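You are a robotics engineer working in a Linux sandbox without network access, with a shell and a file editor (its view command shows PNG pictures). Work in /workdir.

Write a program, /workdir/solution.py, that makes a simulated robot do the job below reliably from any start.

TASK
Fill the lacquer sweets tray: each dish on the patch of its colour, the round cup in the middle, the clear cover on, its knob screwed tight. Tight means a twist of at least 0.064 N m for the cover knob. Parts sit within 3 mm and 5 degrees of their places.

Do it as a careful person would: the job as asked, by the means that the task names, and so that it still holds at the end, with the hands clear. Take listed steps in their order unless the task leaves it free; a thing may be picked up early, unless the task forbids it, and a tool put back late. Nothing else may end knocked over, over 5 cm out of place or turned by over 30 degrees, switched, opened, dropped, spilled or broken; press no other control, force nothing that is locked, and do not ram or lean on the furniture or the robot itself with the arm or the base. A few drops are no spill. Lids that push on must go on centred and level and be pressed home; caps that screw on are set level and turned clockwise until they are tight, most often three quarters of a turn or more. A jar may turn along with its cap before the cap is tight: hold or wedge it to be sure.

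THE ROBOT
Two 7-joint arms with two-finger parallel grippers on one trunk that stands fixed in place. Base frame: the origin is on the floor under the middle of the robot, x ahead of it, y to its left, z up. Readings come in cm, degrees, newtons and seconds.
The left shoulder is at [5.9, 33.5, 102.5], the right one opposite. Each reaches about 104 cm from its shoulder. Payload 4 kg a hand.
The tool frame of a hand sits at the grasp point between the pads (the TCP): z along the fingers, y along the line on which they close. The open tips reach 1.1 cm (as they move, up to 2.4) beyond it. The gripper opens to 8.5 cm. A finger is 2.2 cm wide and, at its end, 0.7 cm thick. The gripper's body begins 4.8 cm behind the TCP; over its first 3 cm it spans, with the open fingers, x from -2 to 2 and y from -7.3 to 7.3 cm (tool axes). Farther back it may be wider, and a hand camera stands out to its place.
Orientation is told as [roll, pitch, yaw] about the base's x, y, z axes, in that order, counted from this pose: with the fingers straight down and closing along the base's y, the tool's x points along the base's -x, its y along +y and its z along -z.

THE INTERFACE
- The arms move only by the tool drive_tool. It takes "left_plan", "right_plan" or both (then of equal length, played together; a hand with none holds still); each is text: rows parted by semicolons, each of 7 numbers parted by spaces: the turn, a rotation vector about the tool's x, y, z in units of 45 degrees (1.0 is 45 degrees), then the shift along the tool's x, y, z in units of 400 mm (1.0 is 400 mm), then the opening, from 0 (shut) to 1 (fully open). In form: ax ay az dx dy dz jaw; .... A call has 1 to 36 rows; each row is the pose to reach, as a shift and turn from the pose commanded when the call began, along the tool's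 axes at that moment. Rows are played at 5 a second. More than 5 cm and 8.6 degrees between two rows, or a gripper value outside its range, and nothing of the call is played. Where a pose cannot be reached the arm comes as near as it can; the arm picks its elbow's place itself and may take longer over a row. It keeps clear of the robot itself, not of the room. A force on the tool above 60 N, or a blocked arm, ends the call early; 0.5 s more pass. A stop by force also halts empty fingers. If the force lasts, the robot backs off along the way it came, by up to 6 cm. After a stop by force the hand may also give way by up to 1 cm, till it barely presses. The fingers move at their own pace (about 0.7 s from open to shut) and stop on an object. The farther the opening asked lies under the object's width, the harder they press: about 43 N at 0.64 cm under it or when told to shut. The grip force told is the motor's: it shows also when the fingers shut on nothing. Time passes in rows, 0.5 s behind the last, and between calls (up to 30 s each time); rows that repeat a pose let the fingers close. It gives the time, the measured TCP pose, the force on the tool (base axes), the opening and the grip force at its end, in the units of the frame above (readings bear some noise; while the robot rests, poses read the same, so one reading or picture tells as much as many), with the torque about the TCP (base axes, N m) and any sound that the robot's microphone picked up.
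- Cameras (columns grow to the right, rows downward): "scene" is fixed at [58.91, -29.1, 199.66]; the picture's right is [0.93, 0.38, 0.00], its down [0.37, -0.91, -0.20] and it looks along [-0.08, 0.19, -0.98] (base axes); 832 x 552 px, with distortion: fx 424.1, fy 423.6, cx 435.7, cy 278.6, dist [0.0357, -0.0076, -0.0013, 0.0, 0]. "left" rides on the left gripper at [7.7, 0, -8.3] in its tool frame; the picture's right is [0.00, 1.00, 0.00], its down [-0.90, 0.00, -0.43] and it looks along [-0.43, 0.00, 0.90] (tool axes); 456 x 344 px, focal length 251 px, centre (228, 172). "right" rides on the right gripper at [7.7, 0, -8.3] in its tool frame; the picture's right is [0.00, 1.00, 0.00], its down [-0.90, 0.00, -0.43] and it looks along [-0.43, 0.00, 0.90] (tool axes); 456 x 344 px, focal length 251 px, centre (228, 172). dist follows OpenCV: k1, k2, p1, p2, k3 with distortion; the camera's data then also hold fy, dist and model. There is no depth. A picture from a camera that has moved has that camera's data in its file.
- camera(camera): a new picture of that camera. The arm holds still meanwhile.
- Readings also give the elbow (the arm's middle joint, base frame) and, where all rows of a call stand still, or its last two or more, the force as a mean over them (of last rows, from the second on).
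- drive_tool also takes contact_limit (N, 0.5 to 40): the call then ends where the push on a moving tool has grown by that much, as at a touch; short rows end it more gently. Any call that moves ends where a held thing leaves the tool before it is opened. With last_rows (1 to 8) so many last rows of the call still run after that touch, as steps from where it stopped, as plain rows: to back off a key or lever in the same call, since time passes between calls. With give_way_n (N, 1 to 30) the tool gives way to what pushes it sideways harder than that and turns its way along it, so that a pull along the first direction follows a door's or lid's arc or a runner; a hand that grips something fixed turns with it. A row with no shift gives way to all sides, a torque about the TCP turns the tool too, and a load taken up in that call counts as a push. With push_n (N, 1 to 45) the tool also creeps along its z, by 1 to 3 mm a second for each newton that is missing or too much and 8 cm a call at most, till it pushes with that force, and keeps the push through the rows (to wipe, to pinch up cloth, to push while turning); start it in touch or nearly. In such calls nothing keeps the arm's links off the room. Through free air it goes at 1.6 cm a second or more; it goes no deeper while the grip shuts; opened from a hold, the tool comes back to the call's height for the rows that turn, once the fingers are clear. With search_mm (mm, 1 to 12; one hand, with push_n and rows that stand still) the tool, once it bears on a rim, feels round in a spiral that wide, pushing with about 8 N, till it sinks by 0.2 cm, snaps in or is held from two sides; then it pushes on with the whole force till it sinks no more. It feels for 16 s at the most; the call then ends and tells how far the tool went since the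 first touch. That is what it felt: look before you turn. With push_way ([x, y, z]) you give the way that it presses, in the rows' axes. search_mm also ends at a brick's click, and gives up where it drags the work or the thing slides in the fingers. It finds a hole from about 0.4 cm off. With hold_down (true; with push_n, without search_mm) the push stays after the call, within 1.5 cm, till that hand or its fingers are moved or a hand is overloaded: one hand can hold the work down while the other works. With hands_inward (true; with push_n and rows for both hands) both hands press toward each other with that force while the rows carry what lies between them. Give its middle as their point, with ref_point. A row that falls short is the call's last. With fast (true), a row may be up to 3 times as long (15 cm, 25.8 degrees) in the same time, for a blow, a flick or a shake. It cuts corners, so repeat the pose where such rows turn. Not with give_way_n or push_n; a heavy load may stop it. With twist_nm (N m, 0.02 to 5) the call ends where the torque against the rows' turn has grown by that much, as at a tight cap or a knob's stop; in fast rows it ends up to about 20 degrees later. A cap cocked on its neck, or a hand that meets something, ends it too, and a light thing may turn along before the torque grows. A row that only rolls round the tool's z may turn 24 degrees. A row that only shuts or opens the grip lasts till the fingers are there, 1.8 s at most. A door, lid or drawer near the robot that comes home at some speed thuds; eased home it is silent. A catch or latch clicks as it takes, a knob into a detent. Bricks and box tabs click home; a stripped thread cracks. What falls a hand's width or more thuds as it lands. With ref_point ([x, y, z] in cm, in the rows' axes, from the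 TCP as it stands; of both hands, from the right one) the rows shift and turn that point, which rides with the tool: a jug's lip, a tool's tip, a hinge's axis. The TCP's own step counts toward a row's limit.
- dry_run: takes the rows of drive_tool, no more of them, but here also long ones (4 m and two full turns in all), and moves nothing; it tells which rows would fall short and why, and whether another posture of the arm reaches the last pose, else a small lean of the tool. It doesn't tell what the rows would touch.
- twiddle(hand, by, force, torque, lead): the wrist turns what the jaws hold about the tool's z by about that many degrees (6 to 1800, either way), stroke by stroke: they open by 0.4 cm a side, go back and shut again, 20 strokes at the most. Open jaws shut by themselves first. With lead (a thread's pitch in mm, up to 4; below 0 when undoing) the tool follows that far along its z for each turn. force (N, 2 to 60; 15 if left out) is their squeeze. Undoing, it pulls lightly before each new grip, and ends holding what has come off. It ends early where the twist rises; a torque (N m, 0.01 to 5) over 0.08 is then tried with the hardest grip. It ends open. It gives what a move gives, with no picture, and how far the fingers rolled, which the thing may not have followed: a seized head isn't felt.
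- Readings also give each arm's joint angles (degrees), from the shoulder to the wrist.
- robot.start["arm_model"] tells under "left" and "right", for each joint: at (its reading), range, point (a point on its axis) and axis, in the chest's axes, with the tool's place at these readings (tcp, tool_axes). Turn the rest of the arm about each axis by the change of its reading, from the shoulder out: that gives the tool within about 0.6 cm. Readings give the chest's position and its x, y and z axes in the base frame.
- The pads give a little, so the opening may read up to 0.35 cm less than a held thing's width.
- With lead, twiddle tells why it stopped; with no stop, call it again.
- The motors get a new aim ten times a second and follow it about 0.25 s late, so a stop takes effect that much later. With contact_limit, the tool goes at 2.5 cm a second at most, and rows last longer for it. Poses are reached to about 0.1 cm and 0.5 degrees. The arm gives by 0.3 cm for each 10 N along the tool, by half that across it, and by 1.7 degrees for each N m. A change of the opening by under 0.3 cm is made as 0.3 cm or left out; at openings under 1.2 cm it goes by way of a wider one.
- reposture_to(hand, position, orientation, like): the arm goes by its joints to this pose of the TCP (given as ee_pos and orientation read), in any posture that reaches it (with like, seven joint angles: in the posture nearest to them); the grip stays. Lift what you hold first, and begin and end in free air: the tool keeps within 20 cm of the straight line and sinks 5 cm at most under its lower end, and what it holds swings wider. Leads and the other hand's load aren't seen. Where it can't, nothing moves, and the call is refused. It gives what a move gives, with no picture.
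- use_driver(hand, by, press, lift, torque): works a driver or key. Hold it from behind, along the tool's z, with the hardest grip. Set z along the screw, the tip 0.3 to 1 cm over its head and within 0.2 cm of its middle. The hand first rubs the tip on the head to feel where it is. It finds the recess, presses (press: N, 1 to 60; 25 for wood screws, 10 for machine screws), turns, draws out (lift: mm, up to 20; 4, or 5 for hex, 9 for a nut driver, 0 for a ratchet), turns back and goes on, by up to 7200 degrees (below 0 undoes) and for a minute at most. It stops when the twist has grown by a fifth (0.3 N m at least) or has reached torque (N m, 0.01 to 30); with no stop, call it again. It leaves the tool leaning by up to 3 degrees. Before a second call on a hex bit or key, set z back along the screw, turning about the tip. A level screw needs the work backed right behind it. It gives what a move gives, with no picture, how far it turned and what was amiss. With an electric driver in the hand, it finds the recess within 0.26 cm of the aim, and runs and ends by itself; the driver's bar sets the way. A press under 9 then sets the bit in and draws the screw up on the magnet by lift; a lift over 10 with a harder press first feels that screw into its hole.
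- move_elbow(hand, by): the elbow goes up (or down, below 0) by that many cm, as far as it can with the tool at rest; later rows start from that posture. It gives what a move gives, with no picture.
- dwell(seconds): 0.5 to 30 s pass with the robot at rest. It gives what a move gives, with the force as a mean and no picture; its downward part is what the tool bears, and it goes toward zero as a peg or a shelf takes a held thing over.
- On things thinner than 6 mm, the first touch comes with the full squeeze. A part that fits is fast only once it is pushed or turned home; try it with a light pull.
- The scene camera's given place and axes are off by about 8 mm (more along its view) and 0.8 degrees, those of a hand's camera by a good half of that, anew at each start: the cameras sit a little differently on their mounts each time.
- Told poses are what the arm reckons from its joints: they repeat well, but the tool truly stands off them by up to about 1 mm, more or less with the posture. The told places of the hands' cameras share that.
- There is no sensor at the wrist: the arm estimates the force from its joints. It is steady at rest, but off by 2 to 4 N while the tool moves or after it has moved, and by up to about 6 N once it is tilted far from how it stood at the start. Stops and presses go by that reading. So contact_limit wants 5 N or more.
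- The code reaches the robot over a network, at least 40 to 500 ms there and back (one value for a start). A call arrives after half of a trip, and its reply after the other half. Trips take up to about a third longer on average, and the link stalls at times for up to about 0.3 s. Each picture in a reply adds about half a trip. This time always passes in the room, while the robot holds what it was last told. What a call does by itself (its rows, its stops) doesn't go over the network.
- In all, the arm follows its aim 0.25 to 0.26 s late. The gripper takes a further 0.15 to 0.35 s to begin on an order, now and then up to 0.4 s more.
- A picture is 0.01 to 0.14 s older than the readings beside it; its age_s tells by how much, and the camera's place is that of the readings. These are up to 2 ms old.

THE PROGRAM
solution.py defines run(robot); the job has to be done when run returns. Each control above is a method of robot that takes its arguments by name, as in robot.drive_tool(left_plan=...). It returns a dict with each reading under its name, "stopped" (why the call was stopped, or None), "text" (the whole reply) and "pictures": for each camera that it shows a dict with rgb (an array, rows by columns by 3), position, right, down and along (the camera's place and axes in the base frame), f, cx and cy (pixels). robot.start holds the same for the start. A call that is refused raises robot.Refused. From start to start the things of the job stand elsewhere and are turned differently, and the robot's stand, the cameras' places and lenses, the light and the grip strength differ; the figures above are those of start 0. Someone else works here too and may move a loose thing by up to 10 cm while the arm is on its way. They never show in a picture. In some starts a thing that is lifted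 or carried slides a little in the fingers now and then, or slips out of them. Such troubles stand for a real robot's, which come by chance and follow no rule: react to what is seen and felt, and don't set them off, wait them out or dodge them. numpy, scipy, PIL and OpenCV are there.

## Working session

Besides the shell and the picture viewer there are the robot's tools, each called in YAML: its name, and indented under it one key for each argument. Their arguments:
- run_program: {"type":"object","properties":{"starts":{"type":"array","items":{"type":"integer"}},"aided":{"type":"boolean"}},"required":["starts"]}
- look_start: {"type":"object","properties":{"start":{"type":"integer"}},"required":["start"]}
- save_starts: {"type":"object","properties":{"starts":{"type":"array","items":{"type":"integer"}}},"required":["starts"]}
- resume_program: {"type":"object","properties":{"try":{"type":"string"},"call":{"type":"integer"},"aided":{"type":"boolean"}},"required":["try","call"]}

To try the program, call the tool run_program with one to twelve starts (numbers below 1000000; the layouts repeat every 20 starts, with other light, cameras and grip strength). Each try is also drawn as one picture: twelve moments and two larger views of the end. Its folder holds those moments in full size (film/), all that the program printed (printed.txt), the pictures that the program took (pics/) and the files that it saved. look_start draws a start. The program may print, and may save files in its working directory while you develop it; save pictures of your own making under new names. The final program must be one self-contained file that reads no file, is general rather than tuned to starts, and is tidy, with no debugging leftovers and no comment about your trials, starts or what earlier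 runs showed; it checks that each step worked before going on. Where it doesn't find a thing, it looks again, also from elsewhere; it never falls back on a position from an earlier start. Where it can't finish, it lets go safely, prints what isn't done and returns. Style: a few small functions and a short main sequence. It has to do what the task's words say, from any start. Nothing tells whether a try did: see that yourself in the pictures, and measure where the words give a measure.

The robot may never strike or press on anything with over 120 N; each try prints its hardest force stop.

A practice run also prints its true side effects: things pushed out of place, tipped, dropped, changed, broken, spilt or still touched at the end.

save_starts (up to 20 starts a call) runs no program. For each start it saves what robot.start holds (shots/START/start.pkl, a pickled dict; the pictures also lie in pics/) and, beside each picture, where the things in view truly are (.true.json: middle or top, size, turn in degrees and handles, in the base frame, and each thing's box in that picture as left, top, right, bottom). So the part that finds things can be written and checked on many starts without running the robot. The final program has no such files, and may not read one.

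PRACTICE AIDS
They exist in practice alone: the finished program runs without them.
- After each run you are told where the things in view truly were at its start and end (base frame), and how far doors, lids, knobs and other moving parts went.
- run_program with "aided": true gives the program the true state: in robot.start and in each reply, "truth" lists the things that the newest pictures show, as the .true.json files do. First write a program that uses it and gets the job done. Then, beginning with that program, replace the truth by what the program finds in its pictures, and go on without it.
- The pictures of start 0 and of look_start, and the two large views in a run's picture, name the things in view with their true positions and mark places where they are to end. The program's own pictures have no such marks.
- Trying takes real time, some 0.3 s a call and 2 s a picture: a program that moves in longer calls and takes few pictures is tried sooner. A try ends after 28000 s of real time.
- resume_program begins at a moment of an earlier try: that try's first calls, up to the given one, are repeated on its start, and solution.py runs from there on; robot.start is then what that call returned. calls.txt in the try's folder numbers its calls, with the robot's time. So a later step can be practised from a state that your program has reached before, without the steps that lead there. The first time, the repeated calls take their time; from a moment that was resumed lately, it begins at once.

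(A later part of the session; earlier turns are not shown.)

```bash
cd /workdir && ls && cat build.sh && wc -l src/* && cat src/a_geometry.py src/b_vision.py
```

```text
build.sh
clean.py
col.py
dev.py
ex1.py
ex2.py
ex3.py
ex3b.py
ex4.py
hm.py
lib0.py
m2.py
m3.py
m4.py
m5.npy
m5b.npy
meas.py
pics
runs
sheet.py
shots
solution.py
src
start0
t1.py
t10.py
t11.py
t12.py
t13.py
t2.py
t3.py
t4.py
t5.py
t6.py
t7.py
t8.py
t9.py
tune.py
v
#!/bin/bash
cd /workdir; cat src/[a-y]_*.py > clean.py
if [ "$1" = clean ]; then cp clean.py solution.py; else cat clean.py src/z_debug.py > solution.py; fi
python -c "exec(open('solution.py').read())" && wc -l clean.py
  196 src/a_geometry.py
  143 src/b_vision.py
  110 src/c_hand.py
  102 src/d_table.py
  147 src/e_travel.py
  255 src/f_job.py
   83 src/z_debug.py
 1036 total
"""Fill the lacquer sweets tray, put its cover on and screw the knob tight.

Each hand calibrates its camera on the tray. Parts are found by fitting their outlines to the hand
cameras' pictures: before each grip, in the hand, and again after they are set down.
Lengths are in cm and angles in degrees. A pose is a 4x4 matrix; a thing's origin is under its middle.
"""
import contextlib
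import itertools
from collections import namedtuple

import cv2
import numpy as np
from numpy.linalg import inv, norm
from scipy import ndimage
from scipy.optimize import least_squares
from scipy.spatial import cKDTree
from scipy.spatial.transform import Rotation

TABLE = 82.0        # height of the table top
FLOOR = 0.8         # the tray's floor, and the ledge that bears the cover, over the table
BOSS = 5.27         # the brass disc that bears the knob, over the cover's foot
STUD = 6.0          # the tip of the threaded stud, over the cover's foot
MID = 5.73          # from the tray's middle to the middle of a dish
PATCHES = ('red', 'yellow', 'green', 'pink', 'blue', 'purple')      # anticlockwise round the tray
COLOURS = {         # hue, its spread, and chroma, with the table taken as white
    'red': (1, 12, .55), 'yellow': (46, 9, .65), 'green': (127, 28, .30), 'pink': (336, 16, .35),
    'blue': (222, 18, .48), 'purple': (268, 20, .38), 'brass': (36, 12, .30), 'date': (13, 14, .18)}


class Trouble(Exception):
    """A step cannot be done."""


# ---------------------------------------------------------------- poses

DOWN = np.diag([-1., 1, -1, 1])     # the tool's axes with the fingers straight down


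def frame(shift=(0, 0, 0), turn=(0, 0, 0)):
    pose = np.eye(4)
    pose[:3, :3] = cv2.Rodrigues(np.radians(np.array(turn, float)))[0]
    pose[:3, 3] = shift
    return pose


def upright(x, y, z, yaw=0.):
    return frame((x, y, z), (0, 0, yaw))


def apply(pose, points):
    return np.asarray(points) @ pose[:3, :3].T + pose[:3, 3]


def raised(pose, height):
    return upright(0, 0, height) @ pose


def turn_of(pose):
    return Rotation.from_matrix(pose[:3, :3]).as_rotvec(degrees=True)


def yaw_of(pose):
    return np.degrees(np.arctan2(pose[1, 0] - pose[0, 1], pose[0, 0] + pose[1, 1]))


def tilt_of(pose):
    return np.degrees(np.arccos(np.clip(pose[2, 2], -1, 1)))


def apart(pose, other):
    """The level distance between two poses."""
    return norm(pose[:2, 3] - other[:2, 3])


def wrap(angle):
    return (angle + 180) % 360 - 180


def unit(vectors):
    return vectors / norm(vectors, axis=-1, keepdims=True)


# ---------------------------------------------------------------- shapes

# Points on an outline, with the colour on their left. An edge shows only while the wall under or
# over it faces the camera by a cosine between low and high.
Edges = namedtuple('Edges', 'at along colour low high')
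RIM, FOOT, PAINTED = (-1, .05), (.25, 1), (-1, 1)


def arc(radius, start=0, end=360, count=48):
    angles = np.radians(np.linspace(start, end, count + 1))
    return radius * np.c_[np.cos(angles), np.sin(angles)]


def sector(inner, outer, gap):
    """The four sides of a sixth of a ring, set in by gap from the dividing lines."""
    near, far = (30 - np.degrees(np.arcsin(gap / radius)) for radius in (inner, outer))
    back, front = arc(outer, -far, far, 22), arc(inner, near, -near, 8)
    sides = [back, np.linspace(back[-1], front[0], 17), front, np.linspace(front[-1], back[0], 17)]
    return [side[1:-1] - (MID, 0) for side in sides]


def outline(lines, height, colour, facing, hole=False):
    lines = [line[::-1] if hole else line for line in lines]
    at = np.vstack([(line[1:] + line[:-1]) / 2 for line in lines])
    along = unit(np.vstack([np.diff(line, axis=0) for line in lines]))
    full = lambda value: np.full(len(at), value)
    return Edges(np.c_[at, full(height)], np.c_[along, full(0)], full(colour), *map(full, facing))


def join(*parts):
    return Edges(*map(np.concatenate, zip(*parts)))


def moved(edges, pose):
    return edges._replace(at=apply(pose, edges.at), along=edges.along @ pose[:3, :3].T)


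def only(edges, chosen):
    return Edges(*(column[chosen] for column in edges))


def prism(points, low, high):
    return np.vstack([np.c_[points, np.full(len(points), z)] for z in np.linspace(low, high, int(high - low) + 2)])


class Thing:
    """edges: what is fitted; key: the height of the edges searched for; body: points on its surface;
    width and grip: where the pads hold it, and their tips' height over its foot;
    seat: its place in the tray; rest: its pose in the tray, while it sits on its seat."""

    def __init__(self, name, edges, key, body, width=None, grip=None, seat=None, is_round=True):
        self.name, self.edges, self.key, self.body, self.opaque = name, edges, key, body, body
        self.width, self.grip, self.seat, self.is_round = width, grip, seat, is_round
        self.radius, self.height = norm(body[:, :2], axis=1).max(), body[:, 2].max()
        self.pose, self.rest = None, None


def seat_of(colour):
    return upright(0, 0, FLOOR, 60 * PATCHES.index(colour)) @ upright(MID, 0, 0)


def make_dish(colour):
    outer, inner = sector(3.11, 8.55, .26), sector(3.40, 8.26, .55)
    edges = join(outline(outer, 3., colour, RIM), outline(inner, 3., colour, RIM, hole=True),
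                 outline(outer, 0., colour, FOOT))
    return Thing(colour + ' dish', edges, 3., prism(np.vstack(outer)[::2] * 1.04, 0, 3.), 5.64, 1.6, seat_of(colour), False)


def make_cup():
    edges = join(outline([arc(2.88)], 4.4, 'white', RIM), outline([arc(2.57)], 4.4, 'date', FOOT),
                 outline([arc(2.57)], 4.4, 'white', (.1, 1), hole=True))
    return Thing('cup', edges, 4.4, prism(arc(2.9, count=24), 0, 4.4), 5.8, 3.25, upright(0, 0, FLOOR))


def make_knob():
    edges = join(outline([arc(1.52)], 2.58, 'brass', RIM), outline([arc(1.48)], 1.45, 'brass', (.05, .35)),
                 outline([arc(1.11)], .1, 'brass', (.42, 1)))
    return Thing('knob', edges, 2.5, prism(arc(1.5, count=12), 0, 3.), 2.95, 1.1)


def make_cover():
    outer, inner, disc = [arc(9.45, count=64)], [arc(9.09, count=64)], [arc(1.37)]
    edges = join(outline(outer, .55, 'brass', RIM), outline(outer, .1, 'brass', (.05, 1)),
                 outline(inner, .1, 'brass', (.05, 1), hole=True), outline(inner, .55, 'brass', RIM, hole=True),
                 outline([arc(9.41, count=96)], 3.7, 'glass', (-.35, .05)),
                 outline(disc, BOSS, 'brass', RIM), outline(disc, 4.81, 'brass', (.05, 1)))
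    boss = prism(arc(1.4, count=12), 4.8, STUD)
    body = np.vstack([prism(arc(9.4), 0, 3.8), prism(arc(7, count=24), 4.7, 4.7), prism(arc(4, count=16), 5, 5), boss])
    cover = Thing('cover', edges, .3, body, 2.95, BOSS + 1.3, upright(0, 0, FLOOR))
    cover.opaque = boss[boss[:, 2] < BOSS + .2]
    return cover


def add_knob(cover, knob):
    """From now on the knob is the cover's handle."""
    on_stud = upright(0, 0, BOSS + .2)
    cover.edges = join(only(cover.edges, cover.edges.at[:, 2] < 4), moved(only(knob.edges, knob.edges.at[:, 2] > 1), on_stud))
    cover.opaque = apply(on_stud, knob.body)
    cover.body = np.vstack([cover.body, cover.opaque])
    cover.height = cover.body[:, 2].max()


def tray_edges(dishes):
    """The tray's outline, its bare patches, and the rims of the dishes that are in it."""
    parts = [outline([arc(9.68, count=96)], .75, 'black', (-.4, .15)), outline([arc(9., count=96)], 1.93, 'black', (-1, -.6)),
             outline([arc(9.68, count=96)], .05, 'black', (.45, 1))]
    for colour, dish in zip(PATCHES, dishes):
        patch = outline(sector(3.96, 7.8, .77), .05, colour, PAINTED)
        parts.append(moved(patch, dish.seat) if dish.rest is None else moved(only(dish.edges, dish.edges.at[:, 2] > 1), dish.rest))
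    return join(*parts)


def make_tray(dishes):
    return Thing('tray', tray_edges(dishes), FLOOR, prism(arc(9.5), 0, 2.), is_round=False)


# ---------------------------------------------------------------- seeing

FLAT = (9, 9, 0, 0, 0, 90)          # how freely a fit may shift and turn a thing that stands on a known level
LOOSE = (9, 9, 1.5, 15, 15, 90)     # ... and one that may lie anyhow


def tip_length(width):
    """How far the finger tips reach beyond the TCP at this opening."""
    return np.sqrt(5.71 ** 2 - (width / 2 - .49) ** 2) - 3.25


def finger_hulls(width):
    pad = [(1.1, 0, 0), (1.1, .8, 0), (1.1, 1.4, 2), (1.1, 0, 4), (1.1, 1.6, 4)]
    link = [(1.5, 1, 3.6), (1.5, 3, 4.6), (2, 4.5, 7.2), (2, -.5, 7), (1.5, 0, 4)]
    return [np.array([(front * x, side * (width / 2 + y), z - tip_length(width)) for x, y, z in part for front in (-1, 1)])
            for part in (pad, link) for side in (-1, 1)]


def sample(image, spots):
    spots = spots.astype(np.float32)
    return cv2.remap(image, spots[..., 0], spots[..., 1], cv2.INTER_LINEAR)


class View:
    """A picture from a hand's camera, white-balanced on the table."""

    def __init__(self, picture, hand):
        rgb = cv2.GaussianBlur(picture['rgb'].astype(np.float32), (0, 0), .6)
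        bright = rgb.max(axis=2)
        pale = (rgb.min(axis=2) > .7 * bright) & (bright > .5 * np.percentile(bright, 95))
        self.rgb = rgb / (np.median(rgb[pale], axis=0) if pale.any() else np.float32(160))
        self.hue, saturation, self.value = cv2.split(cv2.cvtColor(self.rgb, cv2.COLOR_RGB2HSV))
        self.chroma = saturation * self.value
        self.focal, self.centre = picture['f'], np.array([picture['cx'], picture['cy']]) - .5
        self.tool, self.eye, self.width, self.layers = hand.pose, hand.pose @ hand.camera, hand.width, {}

    def project(self, points):
        local = (points - self.eye[:3, 3]) @ self.eye[:3, :3]
        return local[..., :2] / np.maximum(local[..., 2:], .5) * self.focal + self.centre

    def likeness(self, colour):
        """How strongly each pixel shows a colour: about 1 on it, 0 off it."""
        if colour not in self.layers:
            if colour == 'black':
                layer = np.clip(1.5 - 1.6 * self.value - 2 * self.chroma, 0, 1)
            elif colour == 'glass':
                layer = np.clip(2.2 - 2 * self.value - 6 * self.chroma, 0, 1.2)
            elif colour == 'white':
                layer = np.clip(self.value - 2 * self.chroma, 0, 1.5) ** 3
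            else:
                hue, spread, chroma = COLOURS[colour]
                strength = self.chroma / chroma
                layer = np.exp(-(wrap(self.hue - hue) / spread) ** 2) * np.clip(np.minimum(strength, 3.2 - 1.2 * strength), 0, 1.2)
            self.layers[colour] = layer.astype(np.float32)
        return self.layers[colour]

    def cover_heights(self, things):
        """For each pixel, the height under which the fingers or these things may hide what is there."""
        heights = np.zeros(self.value.shape, np.float32)
        hulls = sorted((apply(thing.pose, thing.opaque) for thing in things), key=lambda hull: hull[:, 2].max())
        tops = [hull[:, 2].max() - .4 for hull in hulls] + [999] * 4
        for hull, top in zip(hulls + [apply(self.tool, hull) for hull in finger_hulls(self.width)], tops):
            cv2.fillConvexPoly(heights, cv2.convexHull(self.project(hull).round().astype(np.int32)), float(top))
        heights[[0, -1]] = heights[:, [0, -1]] = 999
        return cv2.dilate(heights, np.ones((7, 7)))


def shows(edges, view, heights):
    """Which of these edges (in the base frame) face the camera, and which of those are in plain sight."""
    facing = (np.cross(edges.along, (0, 0, 1)) * unit(view.eye[:3, 3] - edges.at)).sum(axis=1)
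    facing = (facing >= edges.low) & (facing <= edges.high)
    column, row = np.clip(view.project(edges.at).round(), 0, np.array(heights.shape[::-1]) - 1).astype(int).T
    return facing, facing & (edges.at[:, 2] > heights[row, column])


def match(edges, view, reach):
    """Search reach pixels across each edge for its step in colour: the spots, their normals, and which were found."""
    spots = view.project(edges.at)
    normals = unit(view.project(edges.at + .01 * edges.along) - spots)[:, ::-1] * (-1, 1)
    steps = np.arange(-int(2 * reach) - 4, int(2 * reach) + 5) / 2
    scan = spots[:, None] + normals[:, None] * steps[:, None]
    rgb, like = sample(view.rgb, scan), np.zeros(scan.shape[:2], np.float32)
    for colour in np.unique(edges.colour):
        like[edges.colour == colour] = sample(view.likeness(colour), scan[edges.colour == colour])
    slope = norm(rgb[:, 5:-1] - rgb[:, 1:-5], axis=2)
    before, here, after = slope[:, :-2], slope[:, 1:-1], slope[:, 2:]
    inside, outside, steps = like[:, 1:-7], like[:, 7:-1], steps[4:-4]
    good = (here >= before) & (here > after) & (here > .04) & (inside > 1.25 * outside + .08)
    merit = good * np.sqrt(here * np.abs(inside - outside)) * np.exp(-(steps / reach) ** 2)
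    best = np.arange(len(spots)), merit.argmax(axis=1)
    between = .25 * (before - after)[best] / np.minimum((before - 2 * here + after)[best], -1e-6)
    return spots + normals * (steps[best[1]] + np.clip(between, -.5, .5))[:, None], normals, good[best]


def fit(view, thing, start, heights, freedom=FLAT, reach=.5):
    """Fit a thing's edges to a view from a pose within reach cm: the pose, and the share of edges that agree."""
    freedom = np.array(freedom, float) * (1, 1, 1, 1, 1, not thing.is_round)
    free, change = np.flatnonzero(freedom), np.zeros(6)
    posed = lambda change: start @ frame(change[:3], change[3:])
    pixels = view.focal / norm(start[:3, 3] - view.eye[:3, 3])
    for radius in np.geomspace(max(reach * pixels, 2.), 2., 7):
        facing, seen = shows(moved(thing.edges, posed(change)), view, heights)
        if seen.sum() < max(15, .25 * facing.sum()):
            return start, 0.
        edges = only(thing.edges, seen)
        spots, normals, found = match(moved(edges, posed(change)), view, radius)
        misses = lambda change: ((view.project(apply(posed(change), edges.at)) - spots) * normals).sum(axis=1)
        slopes = np.array([misses(change + .01 * np.eye(6)[k]) - misses(change) for k in free]).T / .01
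        for _ in range(3):
            weighted = slopes.T * found / (1 + (misses(change) / (.25 * radius)) ** 2)
            stiffness = 2. / freedom[free] ** 2
            change[free] -= np.linalg.solve(weighted @ slopes + np.diag(stiffness), weighted @ misses(change) + stiffness * change[free])
    agree = found & (np.abs(misses(change)) < max(.9, .07 * pixels))
    groups = [agree[edges.colour == colour] for colour in np.unique(edges.colour)]
    shares = [max(group.mean(), .03) for group in groups if len(group) >= 8] or [.03]
    return posed(change), np.exp(np.mean(np.log(shares))) * min(1, seen.sum() / facing.sum() + .4)


def guesses(view, thing, level, count=4, cell=.2):
    """The likeliest poses of a thing standing on a level: its outline matched against the view seen from above."""
    middle = view.eye[:3, 3] + view.eye[:3, 2] * (level - view.eye[2, 3]) / view.eye[2, 2]
    span = np.arange(-1, 1, cell / (view.eye[2, 3] - level)) * (view.eye[2, 3] - level)
    grid = np.stack(np.meshgrid(middle[0] + span, middle[1] + span, [level + thing.key], indexing='ij'), -1)[:, :, 0]
    edges = only(thing.edges, np.abs(thing.edges.at[:, 2] - thing.key) < .3)
    layers = {colour: cv2.GaussianBlur(sample(view.likeness(colour), view.project(grid)), (0, 0), .7) for colour in set(edges.colour)}
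    half, peaks = int(thing.radius / cell) + 6, []
    for yaw in np.arange(0, 360, 360 if thing.is_round else 8):
        turned, response = moved(edges, upright(0, 0, 0, yaw)), 0
        for colour, layer in layers.items():
            part, kernel = only(turned, turned.colour == colour), np.zeros((2 * half + 1,) * 2, np.float32)
            for offset, weight in ((.12, 1), (-.3, -1)):
                spots = (part.at + offset * np.cross((0, 0, 1), part.along))[:, :2] / cell + half
                np.add.at(kernel, tuple(spots.round().astype(int).T), weight)
            response = response + cv2.filter2D(layer, -1, kernel, borderType=cv2.BORDER_CONSTANT)
        tops = np.argwhere((response == cv2.dilate(response, np.ones((9, 9)))) & (response > max(.5 * response.max(), 3)))
        peaks += [(response[i, j], *grid[i, j, :2], yaw) for i, j in tops]
    chosen = []
    for _, x, y, yaw in sorted(peaks, reverse=True)[:200]:
        if all(np.hypot(x - a, y - b) > .8 or abs(wrap(yaw - c)) > 20 for a, b, c in chosen):
            chosen.append((x, y, yaw))
    return [upright(x, y, level, yaw) for x, y, yaw in chosen[:count]]
```

```bash
cd /workdir && cat src/c_hand.py src/d_table.py src/e_travel.py
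```

```text
# ---------------------------------------------------------------- the hands

SLACK = 1.0         # how much wider than a thing the fingers open


def between(start, goal, turn=None, step=2.5):
    """Poses a row apart from start to goal, turning about the vertical by turn, or else the short way."""
    turn = wrap(yaw_of(goal) - yaw_of(start)) if turn is None else turn
    lean, shift = turn_of(goal @ upright(0, 0, 0, -turn) @ inv(start)), goal[:3, 3] - start[:3, 3]
    count = 1 + int(max(norm(shift) / step, (abs(turn) + norm(lean)) / 7.5))
    axes = frame(turn=turn_of(start))
    return [frame(start[:3, 3] + share * shift, share * lean) @ axes @ upright(0, 0, 0, share * turn)
            for share in np.arange(1, count + 1) / count]


def hand_points(width):
    """Points on the underside of a hand: fingers, body and camera."""
    fingers = [(x, side * (width / 2 + y), z - tip_length(width))
               for x in (-1, 1) for side in (-1, 1) for y, z in ((.4, 0), (1., 1.2), (1.4, 3))]
    body = [(x, y, 4.8) for x in (-2, 2) for y in np.linspace(-7.3, 7.3, 7)]
    camera = [(x, y, 6.5) for x in (-10, -7.5, -5, 4) for y in np.linspace(-4.5, 4.5, 5)]
    return np.array(fingers + body + camera)


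class Hand:
    """One arm. Its pose has z up, y along the jaws and the camera toward -x; aim is the pose last commanded."""

    def __init__(self, robot, side):
        self.robot, self.side, self.sign = robot, side, 1 if side == 'left' else -1
        self.shoulder = frame(np.add(robot.start['chest position'], robot.start['arm_model'][side]['point'][1]))
        self.read(robot.start)
        picture, eye = robot.start['pictures'][side], np.eye(4)
        eye[:3] = np.transpose([picture[key] for key in ('right', 'down', 'along', 'position')])
        self.camera = inv(self.pose) @ frame(eye[:3, 3], turn_of(eye))
        self.aim, self.opening, self.load, self.hold = self.pose, 8.5, None, None

    def read(self, reply):
        axes = Rotation.from_euler('xyz', reply[self.side + '_orientation'], degrees=True)
        self.pose = frame(reply[self.side + '_ee_pos'], axes.as_rotvec(degrees=True))
        self.width, self.squeeze, self.stopped = reply[self.side + '_width'], reply[self.side + '_grasp_force'], reply['stopped']
        roughly = 170 - reply[self.side + '_joint angles'][6]
        self.wound = roughly + wrap(self.winding(self.pose) - roughly)

    def bearing(self, pose):
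        x, y = pose[:2, 3] - self.shoulder[:2, 3]
        return np.degrees(np.arctan2(y, x))

    def winding(self, pose):
        """How far the wrist is wound at a pose; its joint allows 0 to 360 degrees."""
        return self.sign * (yaw_of(pose) - self.bearing(pose)) % 360

    def station(self, x, y, z, wound):
        """The nearest level pose in reach, with the wrist wound so far."""
        way = np.array([x, y]) - self.shoulder[:2, 3]
        spot = upright(*(self.shoulder[:2, 3] + unit(way) * min(norm(way), np.interp(z, (92, 104, 112), (70.4, 64, 57)))), z)
        return spot @ upright(0, 0, 0, self.bearing(spot) + self.sign * wound)

    def play(self, rows, **guards):
        """Play rows of (turn, shift) in the hand's axes, and notice if the load is gone."""
        plan = ';'.join(' '.join(f'{value:.5f}' for value in (*(DOWN[:3, :3] @ turn / 45), *(DOWN[:3, :3] @ shift / 40), self.opening / 8.5))
                        for turn, shift in rows)
        try:
            self.read(self.robot.drive_tool(**{self.side + '_plan': plan}, **guards))
        except self.robot.Refused as refusal:
            raise Trouble(f'a move was refused: {refusal}')
        self.aim = self.aim @ frame(*rows[-1][::-1])
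        error = inv(self.aim) @ self.pose
        trust = 1 if self.stopped or norm(error[:3, 3]) > .25 or norm(turn_of(error)) > 1.5 else .25
        self.aim = self.aim @ frame(trust * error[:3, 3], trust * turn_of(error))
        if self.load:
            self.load.pose = self.pose @ self.hold
            if self.squeeze < 6:
                lost, self.load = self.load, None
                raise Trouble(f'the {lost.name} slipped out of the fingers')

    def follow(self, path, **guards):
        for first in range(0, len(path), 20):
            steps = [inv(self.aim) @ pose for pose in path[first:first + 20]]
            self.play([(turn_of(step), step[:3, 3]) for step in steps], **guards)
            if self.stopped:
                break

    def move(self, goal, step=2., **guards):
        self.follow(between(self.aim, goal, step=step), **guards)

    def rise(self, height):
        self.move(self.aim @ upright(0, 0, height))

    def roll(self, angle, pace=24., wait=0, **guards):
        """Turn clockwise about the fingers' axis; gives how far it went."""
        before, shares = self.wound, np.linspace(0, 1, int(abs(angle) / pace) + 2)[1:]
        self.play([((0, 0, -angle * share), (0, 0, 0)) for share in np.r_[np.zeros(wait), shares]], **guards)
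        return self.sign * (before - self.wound)

    def set_jaws(self, opening):
        self.opening = opening
        self.play([((0, 0, 0), (0, 0, 0))])

    def grip(self, thing):
        self.set_jaws(thing.width - .9)
        if self.squeeze < 10 or abs(self.width - thing.width) > .45:
            self.set_jaws(thing.width + SLACK)
            raise Trouble(f'the fingers missed the {thing.name}')
        self.load, self.hold = thing, inv(self.pose) @ thing.pose

    def release(self):
        thing, self.load = self.load, None
        self.set_jaws(thing.width + SLACK)


# ---------------------------------------------------------------- the table

SURE = .55          # the share of a thing's edges that must agree with a close view


class Table:
    """The hands, the things of the job, and the space that anything else on the table may fill."""

    def __init__(self, robot):
        self.robot, self.hands = robot, [Hand(robot, 'left'), Hand(robot, 'right')]
        self.dishes = [make_dish(colour) for colour in PATCHES]
        self.tray, self.cup, self.cover, self.knob = make_tray(self.dishes), make_cup(), make_cover(), make_knob()
        self.things = [self.tray, *self.dishes, self.cup, self.cover, self.knob]
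        self.cells = np.moveaxis(np.mgrid[10:100, -80:80, TABLE:TABLE + 22], 0, -1)
        self.solid, self.mapped = np.ones(self.cells.shape[:3], bool), False

    def others(self, *left_out):
        return [thing for thing in self.things if thing.pose is not None and thing not in left_out]

    def carve(self, view):
        """Whatever lies between the camera and bare table is empty."""
        bare = (view.value > .62) & (view.chroma < .13) & (view.cover_heights(self.others()) == 0)
        spots = view.project(self.cells).reshape(len(self.cells), -1, 2)
        self.solid &= sample(cv2.erode(bare.astype(np.float32), np.ones((3, 3))), spots).reshape(self.solid.shape) < .9

    def top(self):
        """Which cells lie on the table top."""
        labels = ndimage.label(~self.solid[..., 0])[0]
        bare = np.argwhere(labels == np.bincount(labels[labels > 0]).argmax())
        inside = cv2.fillConvexPoly(np.zeros(labels.shape, np.uint8), cv2.convexHull(bare[:, ::-1].astype(np.int32)), 1)
        return inside > 0

    def obstacles(self, *left_out):
        """A search tree over everything that stands on the table."""
        clouds = [apply(thing.pose, thing.body) for thing in self.others(*left_out)]
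        if self.mapped:
            standing = np.logical_and.accumulate(self.solid, axis=2) & ndimage.binary_erosion(self.top(), iterations=2)[..., None]
            clouds.append(self.cells[ndimage.binary_dilation(standing, np.ones((3, 3, 1)))])
        return cKDTree(np.vstack(clouds + [np.zeros((1, 3))]))

    def clear_under(self, thing):
        """A thing of the job explains the cells that it stands on."""
        cloud = cKDTree(apply(thing.pose, np.vstack([thing.body * share for share in np.linspace(0, 1, 8)]))[:, :2])
        self.solid[cloud.query(self.cells[:, :, 0, :2])[0] < 1.5] = False

    def look(self, hand):
        picture = self.robot.camera(camera=hand.side)['pictures'][hand.side]
        view = View(picture, hand)
        if self.mapped:
            self.carve(view)
        return view

    def level_at(self, thing, pose):
        in_tray = thing is not self.tray and self.tray.pose is not None and apart(pose, self.tray.pose) < 8
        return TABLE + FLOOR * in_tray

    def hiding(self, view, thing):
        """What may hide this thing in a view. The tray hides nothing that stands in it."""
        return view.cover_heights(self.others(thing, self.tray))

    def refit(self, view, thing, start, heights):
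        """The best pose near start: standing on the level there or, if that fits far better, lying anyhow."""
        standing = upright(*start[:2, 3], self.level_at(thing, start), yaw_of(start))
        pose, score = fit(view, thing, standing, heights, reach=.8)
        if score < .8 and thing not in (self.tray, self.knob):
            loose, loose_score = fit(view, thing, start, heights, LOOSE, .8)
            if loose_score > max(score + .2, SURE) and loose[2, 3] > TABLE - .3:
                return loose, loose_score
        return pose, score

    def search(self, view, thing):
        self.tray.edges, heights = tray_edges(self.dishes), self.hiding(view, thing)
        results = [] if thing.pose is None else [self.refit(view, thing, thing.pose, heights)]
        if not results or results[0][1] < SURE:
            results += [self.refit(view, thing, guess, heights) for guess in guesses(view, thing, TABLE)]
        return max(results, key=lambda result: result[1], default=(None, 0.))

    def spot(self, view, thing, enough=SURE):
        """Take a thing's pose from a view, if it shows there."""
        pose, score = self.search(view, thing)
        if score >= enough:
            self.put(thing, pose)
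        return score >= enough

    def seated(self, view, thing):
        """Whether a view shows a thing on its seat in the tray; if so, that is noted."""
        seat = self.tray.pose @ thing.seat
        pose, score = self.refit(view, thing, seat, self.hiding(view, thing))
        off = inv(seat) @ pose
        if score < SURE - .05 or norm(off[:3, 3]) > .28 or tilt_of(off) > 2.5 or abs(yaw_of(off)) > 4:
            return False
        thing.pose, thing.rest = pose, thing.seat @ off
        return True

    def put(self, thing, pose):
        thing.pose = pose
        if thing is self.tray:
            for part in self.things:
                if part.rest is not None:
                    part.pose = pose @ part.rest


# ---------------------------------------------------------------- getting about

def routes(hand, goal, height):
    """Level ways to a goal, no lower than height, that differ in where the wrist is turned."""
    wound = hand.wound + wrap(hand.winding(goal) - hand.wound)
    wound = wound if -3 < wound < 363 else hand.winding(goal)
    start, end = (np.r_[pose[:2, 3], max(pose[2, 3], height)] for pose in (hand.pose, goal))
    for via in (end, start, (start + end) / 2, (start + end) / 2 - (8, 0, 0), (start + end) / 2 - (16, 0, 0)):
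        stops = [(*start, hand.wound), (*via, hand.wound), (*via, wound), (*end, wound)]
        poses = [hand.station(*stop) for stop in stops]
        turns = np.diff([hand.bearing(pose) + hand.sign * stop[3] for pose, stop in zip(poses, stops)])
        yield poses[:1] + [pose for leg in zip(poses, poses[1:], turns) for pose in between(*leg)]


def travel(table, hand, goal):
    """Go to a pose in free air by the lowest way that keeps clear of everything."""
    other = table.hands[hand.side == 'left']
    if apart(hand.pose, goal) > 3 and apart(goal, parking(hand)) > 3:
        park(table, other)
    points = hand_points(max(hand.width, hand.opening))
    if hand.load:
        points = np.vstack([points, apply(hand.hold, hand.load.body[hand.load.body[:, 2] < .1])])
    obstacles = table.obstacles(hand.load)
    room = lambda path: obstacles.query([apply(pose, points) for pose in path], distance_upper_bound=1.3)[0].min()
    heights = TABLE - points[:, 2].min() + np.r_[4:8:.5, 8:19:2]
    paths = (path for height in heights for path in routes(hand, goal, height))
    path = next((path for path in paths if room(path) > 1.2), None) or next(routes(hand, goal, heights[-1]))
    if path[0][2, 3] > hand.pose[2, 3] + .2:
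        hand.move(path[0])
    hand.follow(between(hand.aim, path[0]) + path[1:])
    if hand.stopped or apart(hand.pose, path[-1]) > 1.5:
        raise Trouble(f'the {hand.side} hand did not get through')
    if norm(hand.pose[:3, 3] - goal[:3, 3]) > .3:
        hand.move(goal, contact_limit=10)


def parking(hand):
    return hand.station(40, 44 * hand.sign, 108, 15)


def park(table, hand):
    if norm(hand.pose[:3, 3] - parking(hand)[:3, 3]) > 3:
        travel(table, hand, parking(hand))


def nearest_hand(table, *poses):
    return min(table.hands, key=lambda hand: max(apart(hand.shoulder, pose) for pose in poses))


def reaches(hand, pose):
    return apart(hand.shoulder, pose) < 70.4


def sweep(table, stops=((45, 22, 20), (52, 25, 100), (58, 25, 180), (52, 45, 150), (40, 44, 15), (32, 8, 20))):
    """Views of the table from many sides."""
    for hand in table.hands:
        for x, y, wound in stops:
            travel(table, hand, hand.station(x, y * hand.sign, 106, wound))
            yield table.look(hand)


def overhead(table, thing):
    """Views from above the place where a thing was last."""
    if thing.pose is not None:
        hand = min(table.hands, key=lambda hand: apart(hand.pose, thing.pose) + 99 * (not reaches(hand, thing.pose)) - 50 * bool(hand.load))
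        for height, turn in ((99, 0), (104, 0), (100, 120), (100, 120)):
            travel(table, hand, hand.station(*thing.pose[:2, 3], height, 5 + (np.clip(hand.wound - 5, 0, 349) + turn) % 350))
            yield table.look(hand)


def find(table, thing):
    """Look for a thing where it was last, then all over the table."""
    if not any(table.spot(view, thing, SURE - .05) for view in itertools.chain(overhead(table, thing), sweep(table))):
        raise Trouble(f'the {thing.name} was not found')


def review(table, *things):
    """Look whether these things sit on their seats in the tray."""
    for view in overhead(table, table.tray):
        if table.spot(view, table.tray, SURE - .1):
            things = [thing for thing in things if not table.seated(view, thing)]
            if not things:
                return True
    for thing in things:
        thing.rest = None
    return False


def calibrate(table, hand):
    """Find how the hand's camera truly sits, from views of the tray all round; gives the views, or None."""
    tray, views, sights = table.tray, [], []
    for shift, wound in (((-3, 5, 19), 10), ((0, -5, 12), 10), ((-4, 0, 12), 100), ((0, 5, 12), 190), ((0, -5, 19), 190)):
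        travel(table, hand, hand.station(*tray.pose[:3, 3] + shift, wound))
        views.append(view := table.look(hand))
        if table.spot(view, tray, .25):
            heights = table.hiding(view, tray)
            pose, score = fit(view, tray, tray.pose, heights, LOOSE)
            points = tray.edges.at[shows(moved(tray.edges, pose), view, heights)[1]]
            sights += [(view, points, view.project(apply(pose, points)))] * int(score > SURE)

    def misses(guess):
        for view in views:
            view.eye = view.tool @ hand.camera @ frame(guess[:3], guess[3:6])
        pose = tray.pose @ upright(*guess[6:8], 0, guess[8])
        return np.concatenate([(view.project(apply(pose, points)) - spots).ravel() for view, points, spots in sights] + [guess[:6]])

    result = least_squares(misses, np.zeros(9))
    if len(sights) < 4 or np.std(misses(result.x)) > .6:
        return None
    hand.camera = hand.camera @ frame(result.x[:3], result.x[3:6])
    table.put(tray, tray.pose @ upright(*result.x[6:8], 0, result.x[8]))
    return views


def survey(table):
    """Calibrate both cameras, find the things of the job, and map what else stands on the table."""
    first = [View(table.robot.start['pictures'][hand.side], hand) for hand in table.hands]
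    if not any(table.spot(view, table.tray, .4) for view in first):
        find(table, table.tray)
    views, round_tray = [], []
    for hand, view in zip(table.hands, first):
        for _ in range(3):
            if seen := calibrate(table, hand):
                break
            find(table, table.tray)
        else:
            raise Trouble(f'the {hand.side} camera could not be calibrated')
        view.eye = view.tool @ hand.camera
        travel(table, hand, hand.station(54, 24 * hand.sign, 104, 130))
        views += [view, table.look(hand)]
        park(table, hand)
        views.append(table.look(hand))
        round_tray += seen
    for thing in table.things[1:]:
        pose, score = max((table.search(view, thing) for view in views), key=lambda result: result[1])
        thing.pose = pose if score > .4 else None
    for view in views + round_tray:
        table.carve(view)
    for thing in table.others():
        table.clear_under(thing)
    table.mapped = True
    for thing in table.things:
        if thing.pose is None:
            find(table, thing)
            table.clear_under(thing)
```

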